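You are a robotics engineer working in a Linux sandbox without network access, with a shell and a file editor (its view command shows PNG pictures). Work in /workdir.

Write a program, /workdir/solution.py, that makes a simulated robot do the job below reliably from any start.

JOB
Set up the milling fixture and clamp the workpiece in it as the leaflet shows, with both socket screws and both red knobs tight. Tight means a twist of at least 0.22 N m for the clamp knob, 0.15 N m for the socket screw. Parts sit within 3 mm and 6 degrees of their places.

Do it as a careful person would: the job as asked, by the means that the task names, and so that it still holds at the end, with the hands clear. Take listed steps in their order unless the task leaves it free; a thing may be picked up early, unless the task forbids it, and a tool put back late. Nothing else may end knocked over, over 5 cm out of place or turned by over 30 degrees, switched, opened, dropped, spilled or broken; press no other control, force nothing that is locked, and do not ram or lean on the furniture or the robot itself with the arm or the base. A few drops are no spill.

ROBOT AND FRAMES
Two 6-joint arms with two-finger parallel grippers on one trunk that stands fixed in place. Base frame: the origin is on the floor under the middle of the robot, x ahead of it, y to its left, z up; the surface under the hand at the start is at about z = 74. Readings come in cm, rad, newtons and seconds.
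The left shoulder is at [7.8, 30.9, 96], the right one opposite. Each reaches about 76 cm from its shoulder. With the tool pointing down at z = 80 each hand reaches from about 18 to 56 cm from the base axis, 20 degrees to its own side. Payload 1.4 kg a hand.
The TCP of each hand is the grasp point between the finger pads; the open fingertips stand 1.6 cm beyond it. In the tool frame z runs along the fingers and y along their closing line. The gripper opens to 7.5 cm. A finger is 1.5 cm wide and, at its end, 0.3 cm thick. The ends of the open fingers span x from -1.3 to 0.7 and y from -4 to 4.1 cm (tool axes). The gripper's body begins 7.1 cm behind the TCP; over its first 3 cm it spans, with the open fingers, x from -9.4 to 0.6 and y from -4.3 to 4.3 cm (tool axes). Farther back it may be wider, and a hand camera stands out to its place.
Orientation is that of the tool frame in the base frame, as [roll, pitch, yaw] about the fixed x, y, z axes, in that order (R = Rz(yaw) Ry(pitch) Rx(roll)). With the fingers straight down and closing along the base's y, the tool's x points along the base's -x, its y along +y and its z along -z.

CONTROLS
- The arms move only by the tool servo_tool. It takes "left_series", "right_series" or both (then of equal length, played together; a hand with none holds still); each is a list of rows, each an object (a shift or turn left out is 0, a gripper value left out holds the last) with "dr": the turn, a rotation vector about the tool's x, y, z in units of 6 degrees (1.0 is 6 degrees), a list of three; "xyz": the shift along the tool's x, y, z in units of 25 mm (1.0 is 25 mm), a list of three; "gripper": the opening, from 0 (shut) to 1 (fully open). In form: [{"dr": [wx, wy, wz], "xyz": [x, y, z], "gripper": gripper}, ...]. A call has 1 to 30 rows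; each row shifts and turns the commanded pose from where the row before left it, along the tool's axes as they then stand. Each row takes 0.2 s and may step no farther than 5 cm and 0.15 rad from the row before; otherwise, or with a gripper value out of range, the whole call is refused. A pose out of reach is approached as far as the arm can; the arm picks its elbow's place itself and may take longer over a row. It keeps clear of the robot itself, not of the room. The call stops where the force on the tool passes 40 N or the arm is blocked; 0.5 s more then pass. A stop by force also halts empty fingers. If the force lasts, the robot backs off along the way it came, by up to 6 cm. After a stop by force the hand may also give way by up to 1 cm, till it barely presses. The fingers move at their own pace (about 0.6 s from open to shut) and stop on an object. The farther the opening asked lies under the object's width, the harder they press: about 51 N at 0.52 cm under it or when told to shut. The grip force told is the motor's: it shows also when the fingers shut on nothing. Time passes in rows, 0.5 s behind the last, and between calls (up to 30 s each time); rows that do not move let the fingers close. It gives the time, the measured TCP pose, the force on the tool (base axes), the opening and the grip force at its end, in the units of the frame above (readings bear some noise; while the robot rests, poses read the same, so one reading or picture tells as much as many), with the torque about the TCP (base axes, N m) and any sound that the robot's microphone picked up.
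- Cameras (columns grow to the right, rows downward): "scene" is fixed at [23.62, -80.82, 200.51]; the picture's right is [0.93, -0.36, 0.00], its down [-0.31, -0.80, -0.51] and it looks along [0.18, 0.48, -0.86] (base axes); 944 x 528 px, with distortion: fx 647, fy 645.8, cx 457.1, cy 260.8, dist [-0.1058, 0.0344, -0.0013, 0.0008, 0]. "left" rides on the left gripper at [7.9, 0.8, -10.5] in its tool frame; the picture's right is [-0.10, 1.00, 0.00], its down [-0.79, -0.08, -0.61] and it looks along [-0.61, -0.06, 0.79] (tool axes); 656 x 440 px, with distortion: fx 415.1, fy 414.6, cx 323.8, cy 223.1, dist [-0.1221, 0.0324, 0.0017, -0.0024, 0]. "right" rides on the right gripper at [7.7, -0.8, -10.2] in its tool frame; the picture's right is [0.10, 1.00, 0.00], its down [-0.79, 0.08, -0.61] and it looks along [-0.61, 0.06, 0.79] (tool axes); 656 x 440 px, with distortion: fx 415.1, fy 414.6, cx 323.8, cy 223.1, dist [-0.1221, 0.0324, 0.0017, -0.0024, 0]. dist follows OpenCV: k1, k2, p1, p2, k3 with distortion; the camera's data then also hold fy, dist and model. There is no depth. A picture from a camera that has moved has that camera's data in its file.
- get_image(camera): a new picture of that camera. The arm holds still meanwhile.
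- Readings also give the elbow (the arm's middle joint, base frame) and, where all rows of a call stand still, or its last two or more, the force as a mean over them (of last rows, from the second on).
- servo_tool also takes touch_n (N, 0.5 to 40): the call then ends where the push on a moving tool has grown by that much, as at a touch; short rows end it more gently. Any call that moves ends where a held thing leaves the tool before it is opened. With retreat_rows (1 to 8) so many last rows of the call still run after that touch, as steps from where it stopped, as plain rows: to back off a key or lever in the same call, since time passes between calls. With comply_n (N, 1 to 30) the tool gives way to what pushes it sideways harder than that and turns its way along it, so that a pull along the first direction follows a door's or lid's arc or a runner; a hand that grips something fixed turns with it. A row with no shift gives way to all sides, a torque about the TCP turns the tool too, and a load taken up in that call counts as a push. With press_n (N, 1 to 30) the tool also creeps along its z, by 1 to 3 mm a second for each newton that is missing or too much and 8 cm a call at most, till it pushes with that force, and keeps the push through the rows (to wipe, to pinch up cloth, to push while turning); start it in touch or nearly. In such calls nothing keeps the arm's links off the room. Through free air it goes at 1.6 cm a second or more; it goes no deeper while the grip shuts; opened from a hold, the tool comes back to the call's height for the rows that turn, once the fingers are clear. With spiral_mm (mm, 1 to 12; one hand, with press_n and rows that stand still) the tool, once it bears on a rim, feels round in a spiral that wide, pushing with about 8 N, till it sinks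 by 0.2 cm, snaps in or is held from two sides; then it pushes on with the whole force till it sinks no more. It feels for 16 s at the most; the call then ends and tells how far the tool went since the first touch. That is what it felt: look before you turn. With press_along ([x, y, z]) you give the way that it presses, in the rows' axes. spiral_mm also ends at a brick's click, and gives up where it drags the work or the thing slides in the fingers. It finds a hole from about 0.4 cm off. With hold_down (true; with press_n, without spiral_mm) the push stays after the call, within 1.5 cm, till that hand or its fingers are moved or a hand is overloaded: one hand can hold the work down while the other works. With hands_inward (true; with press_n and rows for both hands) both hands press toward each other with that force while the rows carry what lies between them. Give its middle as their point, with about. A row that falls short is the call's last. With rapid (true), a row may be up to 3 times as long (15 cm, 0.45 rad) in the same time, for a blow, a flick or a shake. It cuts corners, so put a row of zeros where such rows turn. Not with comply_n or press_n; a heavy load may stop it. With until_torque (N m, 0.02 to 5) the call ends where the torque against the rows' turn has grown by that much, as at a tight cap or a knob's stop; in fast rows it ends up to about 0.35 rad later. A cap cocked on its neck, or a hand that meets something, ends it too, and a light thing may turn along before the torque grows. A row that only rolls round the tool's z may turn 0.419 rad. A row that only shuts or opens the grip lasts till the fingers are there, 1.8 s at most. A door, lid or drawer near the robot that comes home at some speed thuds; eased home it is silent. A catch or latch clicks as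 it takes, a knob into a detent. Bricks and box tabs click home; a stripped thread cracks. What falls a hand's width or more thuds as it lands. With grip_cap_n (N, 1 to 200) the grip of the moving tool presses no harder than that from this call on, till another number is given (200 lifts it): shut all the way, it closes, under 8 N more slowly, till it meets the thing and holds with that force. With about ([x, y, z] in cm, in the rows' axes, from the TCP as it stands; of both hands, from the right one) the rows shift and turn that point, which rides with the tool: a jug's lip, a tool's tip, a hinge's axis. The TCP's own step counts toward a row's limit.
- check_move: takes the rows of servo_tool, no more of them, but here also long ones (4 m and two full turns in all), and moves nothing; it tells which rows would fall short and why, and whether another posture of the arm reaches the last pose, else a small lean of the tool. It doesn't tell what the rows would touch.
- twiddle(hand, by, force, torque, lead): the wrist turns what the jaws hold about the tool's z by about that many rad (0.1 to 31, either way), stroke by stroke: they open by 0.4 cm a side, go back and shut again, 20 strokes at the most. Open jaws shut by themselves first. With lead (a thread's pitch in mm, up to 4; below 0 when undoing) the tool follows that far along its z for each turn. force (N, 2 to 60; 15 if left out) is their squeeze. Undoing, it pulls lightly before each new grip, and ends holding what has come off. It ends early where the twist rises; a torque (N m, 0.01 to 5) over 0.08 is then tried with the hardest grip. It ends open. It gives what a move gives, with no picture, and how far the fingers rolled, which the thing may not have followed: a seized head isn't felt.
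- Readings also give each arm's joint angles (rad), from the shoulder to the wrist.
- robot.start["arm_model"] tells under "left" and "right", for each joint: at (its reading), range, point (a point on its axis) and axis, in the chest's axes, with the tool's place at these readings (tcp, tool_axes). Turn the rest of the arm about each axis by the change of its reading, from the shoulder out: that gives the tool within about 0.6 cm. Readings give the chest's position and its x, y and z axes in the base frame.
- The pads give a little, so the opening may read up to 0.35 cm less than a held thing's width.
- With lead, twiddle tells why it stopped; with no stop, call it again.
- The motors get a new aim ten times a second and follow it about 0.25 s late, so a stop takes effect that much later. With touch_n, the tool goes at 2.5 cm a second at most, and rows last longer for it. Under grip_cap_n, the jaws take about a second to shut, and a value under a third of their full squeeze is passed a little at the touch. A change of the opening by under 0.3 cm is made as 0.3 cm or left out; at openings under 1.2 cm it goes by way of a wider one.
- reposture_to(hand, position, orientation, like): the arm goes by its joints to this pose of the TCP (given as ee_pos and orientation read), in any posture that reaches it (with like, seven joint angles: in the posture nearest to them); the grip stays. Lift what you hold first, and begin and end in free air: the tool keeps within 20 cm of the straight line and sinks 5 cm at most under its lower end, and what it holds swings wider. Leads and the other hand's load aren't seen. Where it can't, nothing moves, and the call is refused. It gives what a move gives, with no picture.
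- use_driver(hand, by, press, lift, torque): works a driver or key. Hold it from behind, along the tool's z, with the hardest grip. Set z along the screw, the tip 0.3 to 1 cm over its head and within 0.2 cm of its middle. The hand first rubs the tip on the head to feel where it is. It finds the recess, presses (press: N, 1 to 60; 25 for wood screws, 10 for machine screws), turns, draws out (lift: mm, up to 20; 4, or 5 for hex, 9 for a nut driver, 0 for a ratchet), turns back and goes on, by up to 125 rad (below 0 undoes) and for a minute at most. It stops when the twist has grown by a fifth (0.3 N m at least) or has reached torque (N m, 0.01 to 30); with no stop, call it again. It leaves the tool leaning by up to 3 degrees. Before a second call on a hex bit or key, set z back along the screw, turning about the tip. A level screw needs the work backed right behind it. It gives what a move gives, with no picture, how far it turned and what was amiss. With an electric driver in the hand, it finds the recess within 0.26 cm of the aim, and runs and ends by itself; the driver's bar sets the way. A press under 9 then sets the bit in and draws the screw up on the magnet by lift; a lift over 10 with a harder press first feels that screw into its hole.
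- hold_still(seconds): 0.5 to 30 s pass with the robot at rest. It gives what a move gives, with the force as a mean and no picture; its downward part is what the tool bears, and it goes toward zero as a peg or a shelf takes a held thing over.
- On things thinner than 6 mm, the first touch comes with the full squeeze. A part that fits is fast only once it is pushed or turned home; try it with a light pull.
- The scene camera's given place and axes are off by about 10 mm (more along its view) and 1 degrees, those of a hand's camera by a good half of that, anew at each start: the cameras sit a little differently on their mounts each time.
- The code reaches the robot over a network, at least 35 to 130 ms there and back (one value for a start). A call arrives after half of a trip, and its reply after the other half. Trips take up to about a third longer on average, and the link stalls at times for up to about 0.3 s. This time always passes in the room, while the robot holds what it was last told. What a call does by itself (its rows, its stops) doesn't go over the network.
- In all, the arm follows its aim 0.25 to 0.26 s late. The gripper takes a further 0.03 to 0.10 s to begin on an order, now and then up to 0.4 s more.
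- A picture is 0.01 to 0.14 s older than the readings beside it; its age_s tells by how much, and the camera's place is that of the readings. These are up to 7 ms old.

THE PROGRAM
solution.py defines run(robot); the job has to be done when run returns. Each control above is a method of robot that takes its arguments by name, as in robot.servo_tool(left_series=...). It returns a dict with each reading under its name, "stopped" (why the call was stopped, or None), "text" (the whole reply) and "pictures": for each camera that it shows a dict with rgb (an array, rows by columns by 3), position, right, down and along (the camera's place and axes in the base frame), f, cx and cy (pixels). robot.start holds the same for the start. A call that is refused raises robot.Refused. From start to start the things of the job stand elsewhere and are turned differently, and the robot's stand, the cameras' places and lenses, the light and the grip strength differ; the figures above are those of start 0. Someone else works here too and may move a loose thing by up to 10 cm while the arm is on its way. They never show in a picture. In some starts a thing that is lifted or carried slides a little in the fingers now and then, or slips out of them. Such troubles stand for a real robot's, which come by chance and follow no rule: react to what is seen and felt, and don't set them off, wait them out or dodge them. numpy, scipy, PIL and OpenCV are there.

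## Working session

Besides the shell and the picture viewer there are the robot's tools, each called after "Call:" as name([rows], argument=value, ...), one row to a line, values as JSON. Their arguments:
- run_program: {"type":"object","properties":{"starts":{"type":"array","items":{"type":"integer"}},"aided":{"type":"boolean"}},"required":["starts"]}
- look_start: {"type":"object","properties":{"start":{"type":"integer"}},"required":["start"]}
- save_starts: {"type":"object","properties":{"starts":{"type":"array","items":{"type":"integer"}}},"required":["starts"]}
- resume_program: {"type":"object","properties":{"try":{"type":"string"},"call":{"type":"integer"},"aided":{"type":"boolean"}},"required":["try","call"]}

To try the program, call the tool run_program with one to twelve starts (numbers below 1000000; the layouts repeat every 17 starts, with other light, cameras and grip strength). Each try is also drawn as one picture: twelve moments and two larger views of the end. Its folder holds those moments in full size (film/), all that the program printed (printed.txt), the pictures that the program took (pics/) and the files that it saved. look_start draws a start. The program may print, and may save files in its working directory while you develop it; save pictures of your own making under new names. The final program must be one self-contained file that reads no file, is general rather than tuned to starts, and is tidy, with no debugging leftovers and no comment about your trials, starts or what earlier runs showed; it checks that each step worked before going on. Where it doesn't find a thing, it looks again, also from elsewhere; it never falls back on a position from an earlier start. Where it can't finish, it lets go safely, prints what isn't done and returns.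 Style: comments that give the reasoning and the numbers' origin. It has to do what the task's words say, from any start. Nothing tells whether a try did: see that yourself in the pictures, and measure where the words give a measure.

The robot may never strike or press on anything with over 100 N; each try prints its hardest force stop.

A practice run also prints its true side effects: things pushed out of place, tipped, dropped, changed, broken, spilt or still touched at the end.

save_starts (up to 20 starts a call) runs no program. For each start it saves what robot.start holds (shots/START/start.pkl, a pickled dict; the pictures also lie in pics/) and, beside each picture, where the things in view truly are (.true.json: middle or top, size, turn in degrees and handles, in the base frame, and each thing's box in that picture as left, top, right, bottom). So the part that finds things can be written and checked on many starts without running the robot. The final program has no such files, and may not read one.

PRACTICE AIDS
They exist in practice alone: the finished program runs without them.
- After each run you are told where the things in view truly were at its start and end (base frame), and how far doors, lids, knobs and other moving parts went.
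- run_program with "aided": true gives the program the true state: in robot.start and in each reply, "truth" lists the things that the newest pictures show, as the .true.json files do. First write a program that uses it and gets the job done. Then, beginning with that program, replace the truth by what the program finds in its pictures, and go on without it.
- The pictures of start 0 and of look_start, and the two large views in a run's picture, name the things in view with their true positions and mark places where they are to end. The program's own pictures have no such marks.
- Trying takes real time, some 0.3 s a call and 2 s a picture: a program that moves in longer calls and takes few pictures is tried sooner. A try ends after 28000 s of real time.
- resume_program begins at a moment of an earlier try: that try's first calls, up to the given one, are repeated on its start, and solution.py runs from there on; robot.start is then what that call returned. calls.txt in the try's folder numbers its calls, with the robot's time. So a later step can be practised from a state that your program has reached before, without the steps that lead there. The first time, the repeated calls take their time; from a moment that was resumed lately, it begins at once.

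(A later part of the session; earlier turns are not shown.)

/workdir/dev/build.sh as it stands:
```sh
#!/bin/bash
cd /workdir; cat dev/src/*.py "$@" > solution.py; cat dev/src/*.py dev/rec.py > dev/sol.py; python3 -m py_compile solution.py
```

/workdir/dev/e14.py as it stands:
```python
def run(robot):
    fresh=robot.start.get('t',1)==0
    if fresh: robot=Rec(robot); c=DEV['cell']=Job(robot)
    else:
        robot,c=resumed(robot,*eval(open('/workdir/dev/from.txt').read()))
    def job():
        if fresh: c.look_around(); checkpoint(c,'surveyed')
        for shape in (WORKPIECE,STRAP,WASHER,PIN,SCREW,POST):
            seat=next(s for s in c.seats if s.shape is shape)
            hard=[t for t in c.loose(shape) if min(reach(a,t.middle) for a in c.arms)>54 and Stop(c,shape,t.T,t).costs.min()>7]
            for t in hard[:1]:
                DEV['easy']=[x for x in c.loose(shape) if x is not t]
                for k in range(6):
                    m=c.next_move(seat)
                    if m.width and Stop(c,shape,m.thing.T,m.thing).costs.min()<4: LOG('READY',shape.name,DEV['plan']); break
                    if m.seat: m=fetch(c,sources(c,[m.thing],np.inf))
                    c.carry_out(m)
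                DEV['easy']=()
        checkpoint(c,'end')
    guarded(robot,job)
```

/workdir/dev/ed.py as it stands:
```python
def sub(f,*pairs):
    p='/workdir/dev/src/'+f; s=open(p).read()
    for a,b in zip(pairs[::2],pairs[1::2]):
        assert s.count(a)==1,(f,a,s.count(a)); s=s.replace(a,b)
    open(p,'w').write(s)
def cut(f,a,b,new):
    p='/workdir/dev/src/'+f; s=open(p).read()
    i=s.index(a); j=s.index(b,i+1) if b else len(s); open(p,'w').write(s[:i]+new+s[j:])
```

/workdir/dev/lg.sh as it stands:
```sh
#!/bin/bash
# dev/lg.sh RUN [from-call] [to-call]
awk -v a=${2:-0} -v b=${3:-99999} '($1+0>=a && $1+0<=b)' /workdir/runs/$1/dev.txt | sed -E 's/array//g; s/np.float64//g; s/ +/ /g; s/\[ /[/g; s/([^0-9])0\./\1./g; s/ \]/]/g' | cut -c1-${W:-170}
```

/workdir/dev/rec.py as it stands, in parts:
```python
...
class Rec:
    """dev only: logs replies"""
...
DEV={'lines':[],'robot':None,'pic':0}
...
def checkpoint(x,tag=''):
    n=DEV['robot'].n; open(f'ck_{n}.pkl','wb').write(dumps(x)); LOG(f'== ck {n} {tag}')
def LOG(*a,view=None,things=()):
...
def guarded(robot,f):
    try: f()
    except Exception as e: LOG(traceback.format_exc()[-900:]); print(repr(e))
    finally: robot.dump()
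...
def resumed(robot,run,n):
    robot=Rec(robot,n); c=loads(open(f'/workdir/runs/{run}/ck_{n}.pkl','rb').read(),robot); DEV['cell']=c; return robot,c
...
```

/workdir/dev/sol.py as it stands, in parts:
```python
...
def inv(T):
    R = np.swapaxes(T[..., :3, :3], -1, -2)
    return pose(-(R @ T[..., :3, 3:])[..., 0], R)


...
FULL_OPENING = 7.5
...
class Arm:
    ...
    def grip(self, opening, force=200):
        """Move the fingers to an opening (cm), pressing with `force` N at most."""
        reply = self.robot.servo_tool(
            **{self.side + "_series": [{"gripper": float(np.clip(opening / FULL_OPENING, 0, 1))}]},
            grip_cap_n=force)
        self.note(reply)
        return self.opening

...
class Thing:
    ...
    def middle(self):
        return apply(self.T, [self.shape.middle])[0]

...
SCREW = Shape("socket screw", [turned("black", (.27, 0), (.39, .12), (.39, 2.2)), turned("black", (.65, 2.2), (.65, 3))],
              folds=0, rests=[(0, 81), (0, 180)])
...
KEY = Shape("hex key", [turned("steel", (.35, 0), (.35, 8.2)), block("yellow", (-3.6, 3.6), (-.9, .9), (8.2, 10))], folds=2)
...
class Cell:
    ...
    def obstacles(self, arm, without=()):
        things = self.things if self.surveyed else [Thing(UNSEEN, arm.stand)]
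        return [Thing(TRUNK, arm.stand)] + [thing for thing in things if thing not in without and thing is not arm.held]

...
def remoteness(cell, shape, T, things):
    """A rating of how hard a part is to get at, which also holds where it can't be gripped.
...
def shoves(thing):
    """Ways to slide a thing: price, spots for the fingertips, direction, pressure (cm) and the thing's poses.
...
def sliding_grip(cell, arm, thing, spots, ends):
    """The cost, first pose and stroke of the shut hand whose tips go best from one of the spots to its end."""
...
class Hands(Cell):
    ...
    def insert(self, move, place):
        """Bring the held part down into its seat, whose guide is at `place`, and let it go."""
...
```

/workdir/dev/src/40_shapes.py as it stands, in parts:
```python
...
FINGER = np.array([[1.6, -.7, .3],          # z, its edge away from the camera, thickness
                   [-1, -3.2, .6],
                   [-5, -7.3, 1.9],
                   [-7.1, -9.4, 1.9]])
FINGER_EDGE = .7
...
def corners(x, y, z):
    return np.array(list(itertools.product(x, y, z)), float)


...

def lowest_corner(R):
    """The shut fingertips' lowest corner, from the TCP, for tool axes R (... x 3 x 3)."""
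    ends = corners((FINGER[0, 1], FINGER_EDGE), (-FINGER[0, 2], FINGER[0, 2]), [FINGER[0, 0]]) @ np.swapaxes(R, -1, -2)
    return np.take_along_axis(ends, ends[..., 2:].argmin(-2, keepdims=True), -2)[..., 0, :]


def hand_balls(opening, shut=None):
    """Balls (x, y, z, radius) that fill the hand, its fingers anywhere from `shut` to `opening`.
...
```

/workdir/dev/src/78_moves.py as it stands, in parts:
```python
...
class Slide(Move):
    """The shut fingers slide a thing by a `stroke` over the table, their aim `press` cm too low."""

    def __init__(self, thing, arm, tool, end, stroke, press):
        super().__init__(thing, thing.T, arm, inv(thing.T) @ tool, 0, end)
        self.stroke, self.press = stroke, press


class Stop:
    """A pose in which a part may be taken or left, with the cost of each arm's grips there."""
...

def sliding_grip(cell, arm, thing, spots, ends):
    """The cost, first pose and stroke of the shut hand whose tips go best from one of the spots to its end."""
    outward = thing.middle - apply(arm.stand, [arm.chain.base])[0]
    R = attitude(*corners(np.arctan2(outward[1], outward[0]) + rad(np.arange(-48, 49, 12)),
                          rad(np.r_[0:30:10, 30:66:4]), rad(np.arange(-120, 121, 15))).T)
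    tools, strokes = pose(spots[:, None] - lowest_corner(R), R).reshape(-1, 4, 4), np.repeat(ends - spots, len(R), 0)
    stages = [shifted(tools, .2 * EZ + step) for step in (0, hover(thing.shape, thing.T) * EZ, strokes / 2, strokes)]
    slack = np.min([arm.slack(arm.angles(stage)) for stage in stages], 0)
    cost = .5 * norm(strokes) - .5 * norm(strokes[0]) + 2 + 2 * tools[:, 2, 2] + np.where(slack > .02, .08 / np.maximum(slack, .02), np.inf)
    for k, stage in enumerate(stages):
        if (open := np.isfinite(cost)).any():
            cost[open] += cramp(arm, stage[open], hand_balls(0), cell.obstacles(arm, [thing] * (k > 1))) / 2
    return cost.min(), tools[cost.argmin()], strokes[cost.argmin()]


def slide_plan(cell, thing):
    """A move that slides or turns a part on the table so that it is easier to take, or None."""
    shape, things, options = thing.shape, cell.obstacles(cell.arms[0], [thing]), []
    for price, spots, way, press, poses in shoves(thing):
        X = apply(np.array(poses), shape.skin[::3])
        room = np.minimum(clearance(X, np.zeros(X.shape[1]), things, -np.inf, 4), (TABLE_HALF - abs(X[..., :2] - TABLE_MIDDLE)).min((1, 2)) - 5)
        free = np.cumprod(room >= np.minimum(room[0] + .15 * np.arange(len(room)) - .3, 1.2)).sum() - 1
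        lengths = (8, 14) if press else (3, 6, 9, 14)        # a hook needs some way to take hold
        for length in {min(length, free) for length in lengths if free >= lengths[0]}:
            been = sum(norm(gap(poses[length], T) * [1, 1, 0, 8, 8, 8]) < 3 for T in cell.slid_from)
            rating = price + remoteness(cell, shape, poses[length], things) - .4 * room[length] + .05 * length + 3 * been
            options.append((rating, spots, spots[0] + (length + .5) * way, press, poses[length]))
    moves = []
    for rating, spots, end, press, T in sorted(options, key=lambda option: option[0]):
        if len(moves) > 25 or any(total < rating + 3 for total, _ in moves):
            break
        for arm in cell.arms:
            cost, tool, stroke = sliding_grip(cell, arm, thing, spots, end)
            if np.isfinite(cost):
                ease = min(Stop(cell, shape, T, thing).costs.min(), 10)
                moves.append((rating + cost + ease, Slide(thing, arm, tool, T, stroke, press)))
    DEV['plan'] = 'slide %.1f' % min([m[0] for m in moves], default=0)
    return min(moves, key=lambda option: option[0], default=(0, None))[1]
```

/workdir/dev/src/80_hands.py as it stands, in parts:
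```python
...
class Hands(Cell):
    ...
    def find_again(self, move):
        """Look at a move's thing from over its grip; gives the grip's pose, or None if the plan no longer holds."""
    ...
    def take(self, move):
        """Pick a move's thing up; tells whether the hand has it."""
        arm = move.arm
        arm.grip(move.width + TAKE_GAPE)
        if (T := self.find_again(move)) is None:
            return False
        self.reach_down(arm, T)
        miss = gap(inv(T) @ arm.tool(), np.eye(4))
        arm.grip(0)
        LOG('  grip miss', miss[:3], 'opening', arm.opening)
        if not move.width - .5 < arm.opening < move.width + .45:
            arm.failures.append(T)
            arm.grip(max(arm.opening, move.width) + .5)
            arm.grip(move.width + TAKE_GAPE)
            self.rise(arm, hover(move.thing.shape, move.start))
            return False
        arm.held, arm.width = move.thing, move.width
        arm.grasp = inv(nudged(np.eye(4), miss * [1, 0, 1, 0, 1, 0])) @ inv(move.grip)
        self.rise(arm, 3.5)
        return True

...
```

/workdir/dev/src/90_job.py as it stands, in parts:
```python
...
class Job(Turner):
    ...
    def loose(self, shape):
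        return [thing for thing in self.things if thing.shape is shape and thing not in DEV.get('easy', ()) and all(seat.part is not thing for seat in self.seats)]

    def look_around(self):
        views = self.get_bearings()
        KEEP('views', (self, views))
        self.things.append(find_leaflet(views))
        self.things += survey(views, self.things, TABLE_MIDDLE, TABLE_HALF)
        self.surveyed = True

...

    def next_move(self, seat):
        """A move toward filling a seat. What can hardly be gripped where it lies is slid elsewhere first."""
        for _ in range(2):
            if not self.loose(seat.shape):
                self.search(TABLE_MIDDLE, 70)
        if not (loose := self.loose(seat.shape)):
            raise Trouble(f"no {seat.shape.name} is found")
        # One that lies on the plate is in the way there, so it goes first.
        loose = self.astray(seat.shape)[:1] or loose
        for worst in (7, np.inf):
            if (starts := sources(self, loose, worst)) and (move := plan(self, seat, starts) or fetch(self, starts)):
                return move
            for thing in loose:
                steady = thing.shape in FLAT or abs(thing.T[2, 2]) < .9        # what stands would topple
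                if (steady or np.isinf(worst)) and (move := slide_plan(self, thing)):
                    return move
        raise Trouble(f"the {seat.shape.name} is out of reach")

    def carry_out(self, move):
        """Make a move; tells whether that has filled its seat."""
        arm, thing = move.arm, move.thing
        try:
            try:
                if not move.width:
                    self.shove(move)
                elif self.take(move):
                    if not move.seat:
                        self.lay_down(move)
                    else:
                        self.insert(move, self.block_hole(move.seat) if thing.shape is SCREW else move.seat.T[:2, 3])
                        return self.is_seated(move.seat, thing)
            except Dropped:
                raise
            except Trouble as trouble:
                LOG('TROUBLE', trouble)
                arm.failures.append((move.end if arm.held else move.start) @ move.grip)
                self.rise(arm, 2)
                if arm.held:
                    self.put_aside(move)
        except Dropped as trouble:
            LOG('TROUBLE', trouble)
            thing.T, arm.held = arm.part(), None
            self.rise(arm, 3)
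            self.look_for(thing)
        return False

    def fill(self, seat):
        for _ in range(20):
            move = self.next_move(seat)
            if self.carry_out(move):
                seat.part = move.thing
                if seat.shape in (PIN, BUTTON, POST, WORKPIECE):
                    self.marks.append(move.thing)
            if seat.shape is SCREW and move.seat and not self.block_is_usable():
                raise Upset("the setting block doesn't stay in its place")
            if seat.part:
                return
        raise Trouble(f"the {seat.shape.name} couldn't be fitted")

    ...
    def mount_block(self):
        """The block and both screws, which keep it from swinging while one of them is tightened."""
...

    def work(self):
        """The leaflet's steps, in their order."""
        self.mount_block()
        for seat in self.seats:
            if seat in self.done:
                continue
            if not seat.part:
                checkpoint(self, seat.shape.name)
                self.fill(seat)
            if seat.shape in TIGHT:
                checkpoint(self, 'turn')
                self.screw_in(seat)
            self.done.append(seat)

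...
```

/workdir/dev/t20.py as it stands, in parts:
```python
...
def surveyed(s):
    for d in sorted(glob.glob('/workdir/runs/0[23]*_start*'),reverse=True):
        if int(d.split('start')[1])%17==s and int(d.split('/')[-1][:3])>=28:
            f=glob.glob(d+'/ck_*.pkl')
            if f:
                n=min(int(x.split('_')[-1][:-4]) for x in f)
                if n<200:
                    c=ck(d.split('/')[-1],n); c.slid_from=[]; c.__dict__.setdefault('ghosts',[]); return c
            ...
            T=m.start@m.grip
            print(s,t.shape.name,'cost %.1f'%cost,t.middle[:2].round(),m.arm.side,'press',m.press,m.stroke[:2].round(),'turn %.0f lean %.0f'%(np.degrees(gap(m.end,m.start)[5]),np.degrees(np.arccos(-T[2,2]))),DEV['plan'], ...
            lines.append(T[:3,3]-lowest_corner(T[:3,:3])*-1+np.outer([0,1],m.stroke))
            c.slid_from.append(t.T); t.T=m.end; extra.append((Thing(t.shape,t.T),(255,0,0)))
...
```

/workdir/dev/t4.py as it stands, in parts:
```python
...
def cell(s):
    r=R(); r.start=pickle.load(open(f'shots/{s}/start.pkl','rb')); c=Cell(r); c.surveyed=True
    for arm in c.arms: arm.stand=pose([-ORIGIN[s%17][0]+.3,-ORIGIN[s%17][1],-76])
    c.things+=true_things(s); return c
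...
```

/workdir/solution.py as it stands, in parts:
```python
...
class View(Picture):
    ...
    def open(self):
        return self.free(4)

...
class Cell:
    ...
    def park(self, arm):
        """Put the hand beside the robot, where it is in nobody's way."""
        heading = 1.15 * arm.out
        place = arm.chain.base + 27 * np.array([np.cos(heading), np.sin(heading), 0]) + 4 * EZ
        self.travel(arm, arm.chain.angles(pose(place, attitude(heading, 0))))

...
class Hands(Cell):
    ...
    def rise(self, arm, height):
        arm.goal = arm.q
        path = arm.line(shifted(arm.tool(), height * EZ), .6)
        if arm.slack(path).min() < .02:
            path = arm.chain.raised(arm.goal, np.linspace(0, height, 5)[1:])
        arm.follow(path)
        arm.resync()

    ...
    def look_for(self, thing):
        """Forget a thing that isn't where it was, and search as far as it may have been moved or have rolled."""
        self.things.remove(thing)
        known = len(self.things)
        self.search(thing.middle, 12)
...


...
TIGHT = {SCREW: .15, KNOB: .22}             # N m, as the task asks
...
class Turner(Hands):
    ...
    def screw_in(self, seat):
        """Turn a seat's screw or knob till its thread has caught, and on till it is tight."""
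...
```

```bash
cd /workdir && cat > dev/t21.py <<'E'
import sys; sys.path.insert(0,'dev')
from t20 import *
c=surveyed(12); t=max([t for t in c.things if t.shape is SCREW],key=lambda t:t.middle[0]); arm=c.arms[0]
print(t.T[:3,2], [x.T[:3,0] for x in c.things if x.shape is KEY])
for price,spots,way,press,poses in shoves(t):
    out=[]
    for L in (0,3,6,9):
        cost,tool,stroke=sliding_grip(c,arm,t,spots,spots[0]+(L+.5)*way); out.append('%5.1f'%cost)
    print('%4.0f'%np.degrees(np.arctan2(way[1],way[0])),*out,'rem %.1f'%remoteness(c,t.shape,poses[6],c.obstacles(arm,[t])))
E
python3 dev/t21.py; sed -n 1,54p dev/src/10_chain.py
```

```text
[-0.97 -0.17  0.16] [array([-0.98,  0.17,  0.  ])]
   0   2.2   6.0   inf   inf rem 25.9
  15   2.0   5.3   inf   inf rem 26.3
  30   2.1   5.3   inf   inf rem 26.7
  45   2.6   inf   inf   inf rem 27.3
  60   3.2   7.4   inf   inf rem 27.9
  75   3.6   5.7   inf   inf rem 28.2
  90   3.4   inf   inf   inf rem 27.6
 105   3.4   inf   inf   inf rem 27.2
 120   3.4   inf   inf   inf rem 27.2
 135   4.3   inf   inf   inf rem 26.9
 150   4.9   inf   inf   inf rem 26.2
 165   4.5   inf   inf   inf rem 25.3
 180   5.2   inf   inf   inf rem 24.3
-165   inf   inf   inf   inf rem 23.5
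-150   inf   inf   inf   inf rem 22.9
-135   inf   inf   inf   inf rem 22.6
-120   inf   inf   inf   inf rem 22.5
-105   inf   inf   inf   inf rem 22.8
 -90   inf   inf   inf   inf rem 23.3
 -75   inf   inf   inf   inf rem 23.8
 -60   inf   inf   inf   inf rem 24.3
 -45   5.6   inf   inf   inf rem 24.7
 -30   3.1   inf   inf   inf rem 25.1
 -15   2.2   inf   inf   inf rem 25.5
# --------------------------------------------------------------------------- arm geometry

class Chain:
    """Closed-form kinematics of one arm, with lengths taken from robot.start["arm_model"].

    The angles used here are the same for both arms: heading, three pitches in the arm's
    plane, a swing out of that plane and the roll. The last two axes meet in one point.
    """

    def __init__(self, model, chest):
        real = [i for i, a in enumerate(model["axis"]) if norm(np.array(a)) > .5]
        point = np.array(model["point"])[real] + chest
        axis = unit(np.array(model["axis"])[real])
        tool = pose(model["tcp"] + chest, rot(rotvec(np.array(model["tool_axes"]).T)))
        self.base = np.r_[point[0, :2], point[1, 2]]
        wrist = point[4] + axis[4] * ((point[5] - point[4]) @ axis[4])
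        self.lengths = norm(np.diff([self.base, *point[1:4], wrist], axis=0))
        self.wrist = apply(inv(tool), [wrist])[0]
        now = self.angles(tool)
        sign = np.sign((self.axes(now)[1] * axis).sum(1))
        ends = now[:, None] + sign[:, None] * (np.array(model["range"])[real]
                                               - np.array(model["at"])[real, None])
        self.low, self.high = ends.min(1), ends.max(1)
        self.low[2] = .15       # the elbow stays bent: stretched, a pose no longer fixes its angle

    def joints(self, q):
        """Shoulder, elbow, wrist-pitch and wrist points for the angles q (... x 6)."""
        lean = np.cumsum(q[..., 1:4], -1)
        zero = np.zeros(q.shape[:-1] + (1,))
        out = self.lengths[0] + np.concatenate([zero, np.cumsum(self.lengths[1:] * np.sin(lean), -1)], -1)
        up = np.concatenate([zero, np.cumsum(self.lengths[1:] * np.cos(lean), -1)], -1)
        return self.base + np.stack([out * np.cos(q[..., :1]), out * np.sin(q[..., :1]), up], -1)

    def tool(self, q):
        R = (turn(2, q[..., 0]) @ turn(1, q[..., 1:4].sum(-1) - np.pi)
             @ turn(0, q[..., 4]) @ turn(2, q[..., 5]) @ DOWN)
        return pose(self.joints(q)[..., 3, :] - R @ self.wrist, R)

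    def angles(self, T):
        """The elbow-up angles for tool poses T; the elbow is 0 where they lie too far."""
        offset, upper, fore, last = self.lengths
        w = apply(T, [self.wrist])[..., 0, :] - self.base
        heading = np.arctan2(w[..., 1], w[..., 0])
        M = turn(2, -heading) @ T[..., :3, :3] @ DOWN
        pitch = np.arctan2(M[..., 0, 2], M[..., 2, 2])
        out = norm(w[..., :2]) - offset + last * np.sin(pitch)
        up = w[..., 2] + last * np.cos(pitch)
        elbow = np.arccos(np.clip((out ** 2 + up ** 2 - upper ** 2 - fore ** 2) / (2 * upper * fore), -1, 1))
        shoulder = np.arctan2(out, up) - np.arctan2(fore * np.sin(elbow), upper + fore * np.cos(elbow))
        return np.stack([heading, shoulder, elbow, pitch + np.pi - shoulder - elbow,
                         np.arcsin(np.clip(-M[..., 1, 2], -1, 1)),
                         np.arctan2(M[..., 1, 0], M[..., 1, 1])], -1)

    def raised(self, q, rise):
```

```bash
cd /workdir && python3 - <<'E'
import sys; sys.path.insert(0,'dev')
from ed import *
sub('40_shapes.py','''def lowest_corner(R):
    """The shut fingertips' lowest corner, from the TCP, for tool axes R (... x 3 x 3)."""
    ends = corners((FINGER[0, 1], FINGER_EDGE), (-FINGER[0, 2], FINGER[0, 2]), [FINGER[0, 0]]) @ np.swapaxes(R, -1, -2)
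''','''def lowest_corner(R, opening):
    """The fingertips' lowest corner, from the TCP, for tool axes R (... x 3 x 3)."""
    z, back, thick = FINGER[0]
    ends = corners((back, FINGER_EDGE), np.array([-1, 1]) * (opening / 2 + thick), [z]) @ np.swapaxes(R, -1, -2)
''')
sub('78_moves.py','''def sliding_grip(cell, arm, thing, spots, ends):
    """The cost, first pose and stroke of the shut hand whose tips go best from one of the spots to its end."""''',
'''def sliding_grip(cell, arm, opening, thing, spots, end):
    """The cost, first pose and stroke of the hand whose lower fingertip goes best from one of the spots to `end`."""''',
'lowest_corner(R), R).reshape(-1, 4, 4), np.repeat(ends - spots','lowest_corner(R, opening), R).reshape(-1, 4, 4), np.repeat(end - spots',
'hand_balls(0), cell.obstacles(arm, [thing] * (k > 1))','hand_balls(opening), cell.obstacles(arm, [thing] * (k > 1))',
'''        for arm in cell.arms:
            cost, tool, stroke = sliding_grip(cell, arm, thing, spots, end)
            if np.isfinite(cost):
                ease = min(Stop(cell, shape, T, thing).costs.min(), 10)
                moves.append((rating + cost + ease, Slide(thing, arm, tool, T, stroke, press)))
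''','''        # An open finger reaches round a tall thing, beside the hand; a hook takes the shut ones.
        for opening, arm in itertools.product((0,) if press else (0, FULL_OPENING), cell.arms):
            cost, tool, stroke = sliding_grip(cell, arm, opening, thing, spots, end)
            if np.isfinite(cost):
                ease = min(Stop(cell, shape, T, thing).costs.min(), 10)
                moves.append((rating + cost + ease + 2 * bool(opening), Slide(thing, arm, tool, opening, T, stroke, press)))
                break
''','''    """The shut fingers slide a thing by a `stroke` over the table, their aim `press` cm too low."""

    def __init__(self, thing, arm, tool, end, stroke, press):
        super().__init__(thing, thing.T, arm, inv(thing.T) @ tool, 0, end)''','''    """A fingertip slides a thing by a `stroke` over the table, its aim `press` cm too low."""

    def __init__(self, thing, arm, tool, opening, end, stroke, press):
        super().__init__(thing, thing.T, arm, inv(thing.T) @ tool, opening, end)''')
sub('80_hands.py','''        arm.grip(0)
        if (T := self.find_again(move)) is None:
            return
''','''        arm.grip(move.width)
        if (T := self.find_again(move)) is None:
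            return
''')
sub('90_job.py','if not move.width:','if isinstance(move, Slide):',
'''    def next_move(self, seat):''','''    def next_move(self, seat, attempt):''',
'for worst in (7, np.inf):','for worst in (7 + attempt, np.inf):',
'''        for _ in range(20):
            move = self.next_move(seat)''','''        for attempt in range(20):
            move = self.next_move(seat, attempt)''')
E
grep -n lowest_corner dev/src/*.py
sed -i "s/lowest_corner(T\[:3,:3\])/lowest_corner(T[:3,:3],m.width)/; s/'press',m.press/'open',m.width,'press',m.press/" dev/t20.py
dev/build.sh dev/rec.py dev/e14.py; python3 dev/t20.py 12 8 3 0
```

```text
dev/src/40_shapes.py:48:def lowest_corner(R, opening):
dev/src/78_moves.py:226:    tools, strokes = pose(spots[:, None] - lowest_corner(R, opening), R).reshape(-1, 4, 4), np.repeat(end - spots, len(R), 0)
12 strap clamp cost inf [  4. -44.] right open 0 press 0 [-4. -7.] turn 42 lean 30 slide 17.6 0s
   -> cost 0.5
12 socket screw cost inf [ 19. -40.] right open 7.5 press 0 [-12.  -7.] turn -0 lean 62 slide 26.5 3s
   -> cost 2.0
12 workpiece cost inf [27. 22.] left open 0 press 5 [-7. 13.] turn 0 lean 62 slide 39.9 4s
12 workpiece cost inf [20. 34.] left open 0 press 0 [-11.   3.] turn -46 lean 46 slide 21.5 0s
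   -> cost 0.6
8 strap clamp cost inf [ 19. -14.] right open 0 press 0 [-5.  3.] turn -41 lean 34 slide 17.6 0s
   -> cost 0.5
8 socket screw cost inf [ 20. -32.] right open 0 press 0 [-3. 13.] turn -0 lean 38 slide 24.3 5s
   -> cost 0.6
3 strap clamp cost inf [ 18. -15.] right open 0 press 0 [-3. -3.] turn 25 lean 42 slide 21.2 1s
   -> cost 1.5
3 workpiece cost inf [22. 12.] left open 0 press 0 [-4. -6.] turn 27 lean 54 slide 33.8 7s
3 workpiece cost inf [21.  7.] right open 0 press 5 [-7. 13.] turn -0 lean 58 slide 26.2 4s
   -> cost 1.4
0 socket screw cost inf [ 13. -32.] right open 0 press 0 [ 0. 14.] turn 0 lean 34 slide 16.9 0s
   -> cost 0.4
0 workpiece cost 7.1 [16. 15.] right open 0 press 5 [ -0. -14.] turn 0 lean 50 slide 24.4 1s
   -> cost 1.0
```

```bash
cd /workdir && python3 - <<'E'
import sys; sys.path.insert(0,'dev')
from ed import *
cut('78_moves.py','        # An open finger reaches round','    DEV[\'plan\'] = \'slide','''        for arm in cell.arms:
            # An open finger reaches round a tall thing, beside the hand; a hook takes the shut ones.
            for opening in (0,) if press else (0, FULL_OPENING):
                cost, tool, stroke = sliding_grip(cell, arm, opening, thing, spots, end)
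                if np.isfinite(cost):
                    ease = min(Stop(cell, shape, T, thing).costs.min(), 10)
                    moves.append((rating + cost + ease + 2 * bool(opening), Slide(thing, arm, tool, opening, T, stroke, press)))
                    break
''')
sub('90_job.py'," and thing not in DEV.get('easy', ())","")
cut('90_job.py','    def work(self):',None,'''    def tighten(self, seat):
        """Screw a seat's part tight. One whose thread doesn't catch is set in anew."""
        for last in (False, False, True):
            try:
                return self.screw_in(seat)
            except Trouble as trouble:
                LOG('TROUBLE', trouble)
                if last:
                    raise
                self.rise(self.working, 3)
            if not seat.caught:
                part, seat.part = seat.part, None
                self.look_for(part)
                self.fill(seat)

    def work(self):
        """The leaflet's steps, in their order."""
        self.mount_block()
        for seat in self.seats:
            if seat in self.done:
                continue
            if not seat.part:
                checkpoint(self, seat.shape.name)
                self.fill(seat)
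            if seat.shape in TIGHT:
                checkpoint(self, 'turn')
                self.tighten(seat)
            self.done.append(seat)

    def stand_clear(self):
        arm = self.working
        if arm:
            self.park(arm)
''')
E
cat > dev/e12.py <<'E'
def run(robot):
    fresh=robot.start.get('t',1)==0
    if fresh: robot=Rec(robot); c=DEV['cell']=Job(robot)
    else: robot,c=resumed(robot,*eval(open('/workdir/dev/from.txt').read())); c.__dict__.setdefault('slid_from',[])
    def job():
        if fresh: c.look_around()
        c.work(); checkpoint(c,'end'); c.stand_clear(); print('ALL DONE')
    guarded(robot,job)
E
dev/build.sh dev/rec.py dev/e12.py; python3 dev/t20.py 3 0; python3 -m pyflakes solution.py 2>&1 | head
```

```text
3 strap clamp cost inf [ 18. -15.] right open 0 press 0 [-3. -3.] turn 25 lean 42 slide 21.2 1s
   -> cost 1.5
3 workpiece cost inf [22. 12.] left open 0 press 0 [-4. -6.] turn 27 lean 54 slide 33.8 7s
3 workpiece cost inf [21.  7.] left open 0 press 5 [-7. 13.] turn -0 lean 58 slide 25.2 3s
   -> cost 1.4
0 socket screw cost inf [ 13. -32.] right open 0 press 0 [ 0. 14.] turn 0 lean 34 slide 16.9 0s
   -> cost 0.4
0 workpiece cost 7.1 [16. 15.] left open 0 press 5 [ 0. -8.] turn 0 lean 38 slide 24.7 2s
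   -> cost 1.8
python3.13: No module named pyflakes
```

Call:
run_program(starts=[20,23,24,25,27,29,31,33], aided=true)

```text
start 20: the program ran to its end; ended at 2933 s after 1824 calls; force stops 0; side effects: none; picture: runs/035_start20/film.png
truly, at the start (base frame, cm): rest button middle [56.8, 4.3, 75.8], turned -13.0 degrees; rest button middle [35.6, 21.2, 75.2], turned 28.0 degrees; shoulder pin middle [38.3, 7.0, 75.9], turned -81.0 degrees; shoulder pin middle [36.4, 2.6, 75.9], turned 80.0 degrees; heel post middle [60.3, 21.4, 76.1], turned -115.0 degrees; heel post middle [67.1, -11.4, 76.1], turned 176.0 degrees; tooling ball middle [52.9, 23.8, 76.1], turned 130.0 degrees; aluminum workpiece middle [73.6, 2.2, 74.9], turned 88.0 degrees; strap clamp middle [55.0, -38.4, 74.6], turned 92.0 degrees; thick washer middle [41.1, -25.9, 74.4], turned 74.0 degrees; strap clamp middle [69.8, -25.0, 74.6], turned 150.0 degrees; thick washer middle [37.5, -52.1, 74.4], turned -111.0 degrees; setting block middle [43.5, -49.5, 74.8], turned -93.0 degrees; clamp knob middle [37.6, -40.8, 75.2], turned 124.0 degrees; clamp knob middle [50.2, -52.7, 75.2], turned 35.0 degrees; socket screw middle [56.8, -30.0, 74.5], turned 126.0 degrees
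truly, at the end (base frame, cm): rest button middle [53.2, -13.8, 76.0], turned 11.0 degrees; rest button middle [50.2, -6.2, 76.0], turned -68.0 degrees; shoulder pin middle [50.2, -13.8, 76.7], turned -114.0 degrees; shoulder pin middle [53.2, -6.2, 76.7], turned 81.0 degrees; heel post middle [51.7, 0.8, 76.9], turned 168.0 degrees; heel post middle [51.7, -20.8, 76.9], turned 175.0 degrees; tooling ball middle [58.3, -15.8, 76.9], turned 71.0 degrees; aluminum workpiece middle [68.2, 3.6, 74.9], turned 102.0 degrees; strap clamp middle [55.0, -38.4, 74.6], turned 92.0 degrees; thick washer middle [41.1, -25.9, 74.4], turned 74.0 degrees; strap clamp middle [69.8, -25.0, 74.6], turned 150.0 degrees; thick washer middle [37.5, -52.1, 74.4], turned -111.0 degrees; setting block middle [58.2, -5.5, 76.8], turned -90.0 degrees; clamp knob middle [37.6, -40.8, 75.2], turned 124.0 degrees; clamp knob middle [50.2, -52.7, 75.2], turned 35.0 degrees; socket screw middle [58.3, -7.2, 76.9], turned -142.0 degrees
Trouble('no workpiece is found')

start 23: the program ran to its end; ended at 3755 s after 2174 calls; force stops 0; side effects: none; picture: runs/035_start23/film.png
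truly, at the start (base frame, cm): rest button middle [52.3, 26.6, 75.2], turned -98.0 degrees; rest button middle [34.6, 35.2, 75.2], turned -111.0 degrees; shoulder pin middle [58.7, 26.7, 75.9], turned 33.0 degrees; shoulder pin middle [40.2, -0.6, 75.9], turned -42.0 degrees; heel post middle [63.6, 4.9, 74.8], turned 85.0 degrees; heel post middle [57.4, 36.3, 76.1], turned 25.0 degrees; tooling ball middle [36.7, 29.4, 76.1], turned 116.0 degrees; aluminum workpiece middle [67.6, 14.1, 74.9], turned 172.0 degrees; strap clamp middle [40.7, -44.0, 74.6], turned -12.0 degrees; thick washer middle [42.5, -23.3, 74.4], turned 142.0 degrees; strap clamp middle [34.6, -10.9, 74.6], turned 76.0 degrees; thick washer middle [49.5, -46.2, 74.4], turned -63.0 degrees; setting block middle [72.4, -33.8, 74.8], turned 35.0 degrees; clamp knob middle [42.1, -10.7, 75.2], turned -9.0 degrees; clamp knob middle [39.1, -30.9, 75.2], turned 108.0 degrees; socket screw middle [49.9, -24.0, 74.5], turned -88.0 degrees
truly, at the end (base frame, cm): rest button middle [50.2, -1.2, 76.0], turned -113.0 degrees; shoulder pin middle [53.2, -1.2, 76.7], turned -27.0 degrees; heel post middle [51.7, 5.8, 76.9], turned -65.0 degrees; tooling ball middle [58.3, -10.8, 76.9], turned 26.0 degrees; aluminum workpiece middle [51.7, -5.0, 78.1], turned 89.0 degrees; strap clamp middle [51.6, -13.0, 79.6], turned -90.0 degrees; thick washer middle [51.6, -12.8, 80.6], turned -156.0 degrees; strap clamp middle [51.8, 2.9, 79.6], turned 89.0 degrees; thick washer middle [51.7, 2.8, 80.6], turned -34.0 degrees; setting block middle [58.3, -0.4, 76.8], turned 90.0 degrees; clamp knob middle [51.7, 2.8, 82.2], turned 37.0 degrees; clamp knob middle [51.7, -12.8, 82.2], turned 155.0 degrees; socket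 screw middle [58.3, 1.4, 76.9], turned -57.0 degrees; socket screw middle [58.3, -2.2, 76.9], turned -158.0 degrees
ALL DONE

start 24: the program ran to its end; ended at 3142 s after 1795 calls; force stops 1, the hardest at 40 N; side effects: none; picture: runs/035_start24/film.png
truly, at the start (base frame, cm): rest button middle [51.4, 29.3, 75.2], turned 86.0 degrees; rest button middle [59.6, 22.4, 75.2], turned 135.0 degrees; shoulder pin middle [33.3, 5.7, 75.9], turned -114.0 degrees; shoulder pin middle [32.1, 30.7, 75.9], turned -14.0 degrees; heel post middle [50.5, 24.7, 76.1], turned -106.0 degrees; heel post middle [38.0, 6.3, 76.1], turned -26.0 degrees; tooling ball middle [30.6, 22.5, 76.1], turned 44.0 degrees; aluminum workpiece middle [63.8, 13.6, 74.9], turned 54.0 degrees; strap clamp middle [34.8, -23.9, 74.6], turned 159.0 degrees; thick washer middle [45.2, -32.1, 74.4], turned -47.0 degrees; strap clamp middle [33.1, -32.7, 74.6], turned 0.0 degrees; thick washer middle [50.0, -53.5, 74.4], turned -105.0 degrees; setting block middle [36.5, -8.7, 74.8], turned 105.0 degrees; clamp knob middle [37.9, -42.2, 75.2], turned -172.0 degrees; clamp knob middle [39.1, -56.1, 75.2], turned 78.0 degrees; socket screw middle [47.9, -39.0, 74.5], turned 121.0 degrees
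truly, at the end (base frame, cm): shoulder pin middle [45.2, -13.8, 76.7], turned -135.0 degrees; heel post middle [46.7, 0.8, 76.9], turned 178.0 degrees; heel post middle [46.7, -20.8, 76.9], turned 19.0 degrees; tooling ball middle [53.3, -15.8, 76.9], turned 0.0 degrees; aluminum workpiece middle [46.7, -10.0, 78.1], turned -90.0 degrees; strap clamp middle [46.6, -18.0, 79.6], turned -90.0 degrees; thick washer middle [46.7, -17.8, 80.6], turned -77.0 degrees; strap clamp middle [46.7, -2.0, 79.6], turned 90.0 degrees; thick washer middle [46.7, -2.2, 80.6], turned -46.0 degrees; setting block middle [53.4, -5.4, 76.8], turned 89.0 degrees; clamp knob middle [46.7, -17.8, 82.2], turned 156.0 degrees; clamp knob middle [46.7, -2.2, 82.2], turned 146.0 degrees; socket screw middle [53.3, -3.6, 76.9], turned -167.0 degrees; socket screw middle [53.3, -7.2, 76.9], turned 166.0 degrees; yellow hex key middle [56.3, -43.5, 79.5], turned 5.0 degrees
ALL DONE

start 25: the program ran to its end; ended at 783 s after 433 calls; force stops 0; side effects: none; picture: runs/035_start25/film.png
truly, at the start (base frame, cm): rest button middle [65.7, 5.4, 75.2], turned -114.0 degrees; rest button middle [66.8, 0.8, 75.2], turned 175.0 degrees; shoulder pin middle [32.9, -8.3, 75.9], turned 162.0 degrees; shoulder pin middle [30.7, 6.9, 75.9], turned -138.0 degrees; heel post middle [43.4, 1.3, 76.1], turned 155.0 degrees; heel post middle [57.8, 25.3, 76.1], turned 129.0 degrees; tooling ball middle [37.3, -6.5, 76.1], turned -36.0 degrees; aluminum workpiece middle [53.5, 16.4, 74.9], turned -64.0 degrees; strap clamp middle [35.5, -43.4, 74.6], turned 48.0 degrees; thick washer middle [55.5, -65.4, 74.4], turned -26.0 degrees; strap clamp middle [65.6, -28.4,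 74.6], turned -110.0 degrees; thick washer middle [33.7, -35.4, 74.4], turned -56.0 degrees; setting block middle [47.0, -37.1, 74.8], turned 58.0 degrees; clamp knob middle [39.1, -31.3, 75.2], turned 174.0 degrees; clamp knob middle [37.5, -63.5, 75.2], turned 82.0 degrees; socket screw middle [30.3, -30.8, 74.5], turned -149.0 degrees
truly, at the end (base frame, cm): rest button middle [65.7, 5.4, 75.2], turned -114.0 degrees; rest button middle [66.8, 0.8, 75.2], turned 175.0 degrees; shoulder pin middle [32.9, -8.3, 75.9], turned 162.0 degrees; shoulder pin middle [30.7, 6.9, 75.9], turned -138.0 degrees; heel post middle [43.4, 1.3, 76.1], turned 155.0 degrees; heel post middle [57.8, 25.3, 76.1], turned 129.0 degrees; tooling ball middle [37.3, -6.5, 76.1], turned -36.0 degrees; aluminum workpiece middle [53.5, 16.4, 74.9], turned -64.0 degrees; strap clamp middle [35.5, -43.4, 74.6], turned 48.0 degrees; thick washer middle [55.5, -65.4, 74.4], turned -26.0 degrees; strap clamp middle [65.6, -28.4, 74.6], turned -110.0 degrees; thick washer middle [33.7, -35.4, 74.4], turned -56.0 degrees; setting block middle [52.6, -11.4, 76.8], turned 99.0 degrees; clamp knob middle [39.1, -31.3, 75.2], turned 174.0 degrees; socket screw middle [53.8, -9.0, 77.5], turned 146.0 degrees; socket screw middle [66.3, -46.6, 74.5], turned -33.0 degrees
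Trouble('the socket screw is out of reach')

start 27: the program ran to its end; ended at 3090 s after 1789 calls; force stops 0; side effects: none; picture: runs/035_start27/film.png
truly, at the start (base frame, cm): rest button middle [38.0, 21.3, 75.9], turned 88.0 degrees; rest button middle [59.8, -3.3, 75.2], turned 57.0 degrees; shoulder pin middle [29.5, 30.7, 75.9], turned -140.0 degrees; heel post middle [62.4, 13.1, 76.1], turned 163.0 degrees; tooling ball middle [32.6, -2.6, 76.1], turned 100.0 degrees; aluminum workpiece middle [63.7, 27.1, 74.9], turned 124.0 degrees; strap clamp middle [38.1, -33.1, 74.6], turned -174.0 degrees; thick washer middle [33.3, -24.2, 74.4], turned 122.0 degrees; strap clamp middle [31.1, -12.6, 74.6], turned -105.0 degrees; thick washer middle [42.2, -26.2, 74.4], turned -21.0 degrees; setting block middle [38.6, -47.3, 74.8], turned 154.0 degrees; clamp knob middle [44.6, -56.7, 75.2], turned -172.0 degrees; clamp knob middle [60.6, -20.5, 75.2], turned 158.0 degrees; socket screw middle [35.9, -12.0, 74.5], turned 165.0 degrees; socket screw middle [63.9, -10.8, 74.5], turned 47.0 degrees; plug block middle [42.8, 23.8, 75.0], turned -84.0 degrees
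truly, at the end (base frame, cm): shoulder pin middle [48.2, -1.2, 76.7], turned 0.0 degrees; heel post middle [46.7, -15.8, 76.9], turned 162.0 degrees; tooling ball middle [53.3, -10.8, 76.9], turned 24.0 degrees; aluminum workpiece middle [46.7, -4.9, 78.1], turned 90.0 degrees; strap clamp middle [46.7, -13.1, 79.6], turned -91.0 degrees; thick washer middle [46.7, -12.7, 80.6], turned -164.0 degrees; strap clamp middle [46.7, 2.9, 79.6], turned 90.0 degrees; thick washer middle [46.7, 2.8, 80.6], turned -36.0 degrees; setting block middle [53.3, -0.3, 76.8], turned 90.0 degrees; clamp knob middle [46.7, 2.8, 82.2], turned -97.0 degrees; clamp knob middle [46.7, -12.8, 82.2], turned 93.0 degrees; socket screw middle [53.3, 1.4, 76.9], turned -149.0 degrees; socket screw middle [53.3, -2.2, 76.9], turned 142.0 degrees; yellow hex key middle [51.9, -42.7, 79.5], turned -23.0 degrees
ALL DONE

start 29: the program ran to its end; ended at 3899 s after 2343 calls; force stops 1, the hardest at 40 N; side effects: none; picture: runs/035_start29/film.png
truly, at the start (base frame, cm): rest button middle [37.7, 4.6, 75.2], turned 160.0 degrees; rest button middle [52.5, 7.6, 74.8], turned -33.0 degrees; shoulder pin middle [35.8, 8.0, 75.9], turned -180.0 degrees; shoulder pin middle [43.1, -10.4, 75.9], turned -14.0 degrees; heel post middle [52.9, 11.4, 76.1], turned 94.0 degrees; heel post middle [37.4, 24.8, 76.1], turned 36.0 degrees; tooling ball middle [62.9, 17.5, 76.1], turned -143.0 degrees; aluminum workpiece middle [78.4, 12.1, 74.9], turned 80.0 degrees; strap clamp middle [39.9, -42.3, 74.6], turned 20.0 degrees; thick washer middle [48.3, -53.7, 74.4], turned 51.0 degrees; strap clamp middle [55.3, -54.5, 74.6], turned 79.0 degrees; thick washer middle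 [37.3, -6.3, 74.4], turned -15.0 degrees; setting block middle [46.7, -31.7, 74.8], turned -35.0 degrees; clamp knob middle [48.0, -38.7, 75.2], turned 44.0 degrees; clamp knob middle [68.0, -23.5, 75.2], turned 145.0 degrees; socket screw middle [56.3, -28.6, 74.5], turned 83.0 degrees
truly, at the end (base frame, cm): rest button middle [50.2, -6.2, 76.0], turned -83.0 degrees; shoulder pin middle [50.2, -13.8, 76.7], turned 151.0 degrees; heel post middle [51.7, 0.8, 76.9], turned 19.0 degrees; heel post middle [51.7, -20.8, 76.9], turned 125.0 degrees; tooling ball middle [58.3, -15.8, 76.9], turned -174.0 degrees; aluminum workpiece middle [51.7, -10.0, 78.1], turned 90.0 degrees; strap clamp middle [51.6, -1.9, 79.6], turned 89.0 degrees; thick washer middle [51.7, -17.7, 80.6], turned 60.0 degrees; strap clamp middle [51.7, -17.9, 79.6], turned -91.0 degrees; thick washer middle [51.6, -2.2, 80.6], turned -74.0 degrees; setting block middle [58.3, -5.3, 76.8], turned -92.0 degrees; clamp knob middle [59.5, 2.3, 77.8], turned 116.0 degrees; clamp knob middle [68.0, -23.5, 75.2], turned 145.0 degrees; socket screw middle [58.3, -3.6, 76.9], turned -172.0 degrees; socket screw middle [58.3, -7.2, 76.9], turned -105.0 degrees; plug block middle [45.0, 20.0, 75.0], turned -90.0 degrees
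ValueError('zero-size array to reduction operation minimum which has no identity')

start 31: the program ran to its end; ended at 1339 s after 845 calls; force stops 1, the hardest at 40 N; side effects: none; picture: runs/035_start31/film.png
truly, at the start (base frame, cm): rest button middle [55.7, 19.4, 75.2], turned -25.0 degrees; rest button middle [40.8, 3.4, 75.2], turned 159.0 degrees; shoulder pin middle [36.8, 4.9, 75.9], turned 180.0 degrees; shoulder pin middle [72.2, -3.0, 75.9], turned -116.0 degrees; heel post middle [42.3, -11.5, 76.1], turned -60.0 degrees; heel post middle [66.9, 23.1, 76.1], turned 36.0 degrees; tooling ball middle [67.0, -8.9, 76.1], turned 107.0 degrees; aluminum workpiece middle [58.7, 13.2, 74.9], turned -172.0 degrees; strap clamp middle [42.7, -34.8, 74.6], turned -88.0 degrees; strap clamp middle [54.2, -58.8, 74.6], turned 29.0 degrees; thick washer middle [37.6, -15.8, 74.4], turned -159.0 degrees; setting block middle [42.5, -24.2, 74.8], turned -96.0 degrees; clamp knob middle [46.0, -49.9, 75.2], turned -90.0 degrees; clamp knob middle [54.7, -48.1, 75.2], turned -116.0 degrees; socket screw middle [50.7, -37.4, 74.5], turned -79.0 degrees; socket screw middle [42.5, -44.5, 74.5], turned -170.0 degrees
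truly, at the end (base frame, cm): rest button middle [55.7, 19.4, 75.2], turned -25.0 degrees; rest button middle [40.8, 3.4, 75.2], turned 159.0 degrees; shoulder pin middle [36.8, 4.9, 75.9], turned 180.0 degrees; shoulder pin middle [72.2, -3.0, 75.9], turned -116.0 degrees; heel post middle [42.3, -11.5, 76.1], turned -60.0 degrees; heel post middle [66.9, 23.1, 76.1], turned 36.0 degrees; tooling ball middle [67.0, -8.9, 76.1], turned 107.0 degrees; aluminum workpiece middle [58.7, 13.2, 74.9], turned -172.0 degrees; strap clamp middle [42.7, -34.8, 74.6], turned -88.0 degrees; strap clamp middle [54.2, -58.8, 74.6], turned 29.0 degrees; thick washer middle [37.0, -15.8, 74.4], turned -159.0 degrees; setting block middle [58.4, -5.3, 76.8], turned -92.0 degrees; socket screw middle [62.6, -4.5, 74.5], turned 44.0 degrees; socket screw middle [58.3, -7.2, 77.4], turned -163.0 degrees; milling fixture leaflet middle [85.8, 0.6, 87.3], turned -93.0 degrees; key block middle [64.9, -36.0, 75.5], turned -105.0 degrees
Trouble('the socket screw is out of reach')

start 33: the program ran to its end; ended at 2739 s after 1550 calls; force stops 0; side effects: none; picture: runs/035_start33/film.png
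truly, at the start (base frame, cm): rest button middle [38.7, 14.2, 75.2], turned 123.0 degrees; rest button middle [51.5, 36.0, 75.2], turned 13.0 degrees; shoulder pin middle [43.6, 43.1, 75.9], turned -9.0 degrees; shoulder pin middle [32.6, 5.9, 75.9], turned -66.0 degrees; heel post middle [58.5, 40.8, 76.1], turned -123.0 degrees; heel post middle [43.2, 47.7, 76.1], turned 165.0 degrees; tooling ball middle [60.4, -1.7, 76.1], turned 54.0 degrees; aluminum workpiece middle [62.6, 26.3, 74.9], turned 178.0 degrees; strap clamp middle [39.2, -47.3, 74.6], turned 161.0 degrees; thick washer middle [32.5, -14.6, 74.4], turned -131.0 degrees; strap clamp middle [46.4, -19.7, 74.6], turned 179.0 degrees; thick washer middle [66.6, 0.7, 74.4], turned 90.0 degrees; setting block middle [33.0, -2.9, 74.8], turned 70.0 degrees; clamp knob middle [47.0, -31.1, 75.2], turned -136.0 degrees; clamp knob middle [72.8, -26.0, 75.2], turned 21.0 degrees; socket screw middle [46.6, -41.2, 74.5], turned 160.0 degrees
truly, at the end (base frame, cm): shoulder pin middle [48.2, 3.8, 76.7], turned 21.0 degrees; heel post middle [46.7, -10.8, 76.9], turned 178.0 degrees; tooling ball middle [53.3, -5.8, 76.9], turned 54.0 degrees; aluminum workpiece middle [46.7, 0.0, 78.1], turned 90.0 degrees; strap clamp middle [46.7, 8.1, 79.6], turned 90.0 degrees; thick washer middle [46.7, 7.8, 80.6], turned -102.0 degrees; strap clamp middle [46.6, -8.0, 79.6], turned -91.0 degrees; thick washer middle [46.7, -7.8, 80.6], turned 52.0 degrees; setting block middle [53.2, 4.7, 76.8], turned 89.0 degrees; clamp knob middle [46.7, 7.8, 82.2], turned -151.0 degrees; clamp knob middle [46.7, -7.8, 82.2], turned -98.0 degrees; socket screw middle [53.3, 2.8, 76.9], turned -171.0 degrees; socket screw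 middle [53.3, 6.4, 76.9], turned 55.0 degrees; plug block middle [40.0, 30.0, 75.0], turned -90.0 degrees
ALL DONE
```

```bash
cd /workdir
for s in 20 23 24 25 27 29 31 33; do echo "== $s"; grep -E "TROUBLE|STOPPED|REFUSED" runs/035_start$s/dev.txt | cut -c1-150; done; W=150 dev/lg.sh 035_start25 | tail -32
```

```text
== 20
 202    338 TROUBLE the socket screw won't go in
 300    492 TROUBLE the socket screw won't go in
 622   1019     STOPPED stopped in row 9 (left hand): the held thing left the tool; the commanded pose is now the measured one
 890   1464     STOPPED stopped in row 5 (right hand): the held thing left the tool; the commanded pose is now the measured one
== 23
 297    528 TROUBLE the socket screw won't go in
 708   1257     STOPPED stopped in row 4 (left hand): the held thing left the tool; the commanded pose is now the measured one
== 24
 340    548 TROUBLE the socket screw won't go in
 417    662 TROUBLE the socket screw won't go in
 577    942     STOPPED stopped in row 1 (right hand): the held thing left the tool; the commanded pose is now the measured one
 609    992     STOPPED stopped in row 3 (right hand): the held thing left the tool; the commanded pose is now the measured one
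 615   1001     STOPPED stopped in row 5 (right hand): the held thing left the tool; the commanded pose is now the measured one
 675   1107     STOPPED stopped in row 7 (right hand): the held thing left the tool; the commanded pose is now the measured one
 692   1134     STOPPED stopped in row 5 (right hand): the held thing left the tool; the commanded pose is now the measured one
 714   1164     STOPPED stopped in row 5 (right hand): the held thing left the tool; the commanded pose is now the measured one
 761   1250     STOPPED stopped in row 8 (right hand): the force on the tool passed its limit at 40 N (the readings are from after the stop); the comm
 849   1427     STOPPED stopped in row 7 (right hand): the held thing left the tool; the commanded pose is now the measured one
 866   1454     STOPPED stopped in row 8 (right hand): the held thing left the tool; the commanded pose is now the measured one
1053   1770     STOPPED stopped in row 8 (right hand): the arm was blocked; the commanded pose is now the measured one
1187   1992     STOPPED stopped in row 9 (right hand): the arm was blocked; the commanded pose is now the measured one
1273   2129 TROUBLE the hand doesn't settle over its aim
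== 25
== 27
 269    448 TROUBLE the socket screw won't go in
 845   1433 TROUBLE the hand doesn't settle over its aim
1096   1846 TROUBLE the hand doesn't settle over its aim
== 29
 270    464 TROUBLE the socket screw won't go in
 774   1361     STOPPED stopped in row 6 (left hand): the force on the tool passed its limit at 40 N (the readings are from after the stop); the comma
1666   2813 TROUBLE the heel post won't go in
1821   3074 TROUBLE the hand doesn't settle over its aim
1856   3141     STOPPED stopped in row 25 (right hand): the held thing left the tool; the commanded pose is now the measured one
1856   3141 TROUBLE the workpiece slipped out of the fingers
1884   3184     STOPPED stopped in row 8 (right hand): the held thing left the tool; the commanded pose is now the measured one
1884   3184 TROUBLE the workpiece slipped out of the fingers
== 31
 358    582 TROUBLE the socket screw won't go in
 468    746 TROUBLE the hand doesn't settle over its aim
 584    944 TROUBLE the socket screw won't go in
 657   1063     STOPPED stopped in row 1 (right hand): the force on the tool passed its limit at 40 N (the readings are from after the stop); the comm
 815   1277 TROUBLE the socket screw doesn't catch its thread
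== 33
 458    777     STOPPED stopped in row 8 (left hand): the held thing left the tool; the commanded pose is now the measured one
 393 718 poise 4 [-.02 .03] [.3 -. .] 1.14
 394 720 probe [-.78 -.92 -.02] [-1.3 -1.5 4.3]
 396 725 down [-.14 -.58 1.63] [-3. -2.5 8.7]
 399 728 hand .88 [. .07 -1.45] reg 78 .62 [-.06 -.09 -.17] at [-.58 -.57 1.57] ERR[-.05 -.01 .06] y146 t1 #38
 407 738 poise 8 [-.04 -.01] [1.3 . .1] 1.28
 408 741 probe [-.71 -.91 -.02] [-2.4 -1.4 2.7]
 410 746 down [.43 -.38 .08] [-2. -.7 4.]
 416 753 check .64 [.6 -.36] .00 ERR[.1 .04 -.1] y146 t0 #39
 419 758 check .67 [.52 -.41] .00 ERR[.02 -.01 -.1] y146 t0 #40
 422 764 check .66 [.6 -.38] .00 ERR[.1 .02 -.1] y146 t0 #41
 425 769 block .82 [-.69 -.79] 1.00 ERR[.02 .19 -.18] y99 t0 #42
 430 778 take socket screw right cost 2.8 r0 w1.3 lean 30 q [.73 .66 .65] off [1.06 2.94 -2.19] ERR[1.15 2.97 -2.29] y146 t0 #43
 433 783 block .84 [-.72 -.75] 1.00 ERR[. .23 -.23] y99 t0 #44
 433 783 Traceback (most recent call last):
 File "solution.py", line 2666, in guarded
 try: f()
 ~^^
 File "solution.py", line 2696, in job
 c.work(); checkpoint(c,'end'); c.stand_clear(); print('ALL DONE')
 ~~~~~~^^
 File "solution.py", line 2588, in work
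 self.mount_block()
 ~~~~~~~~~~~~~~~~^^
 File "solution.py", line 2553, in mount_block
 self.fill(seat)
 ~~~~~~~~~^^^^^^
 File "solution.py", line 2530, in fill
 move = self.next_move(seat, attempt)
 File "solution.py", line 2498, in next_move
 raise Trouble(f"the {seat.shape.name} is out of reach")
<run_path>.Trouble: the socket screw is out of reach
```

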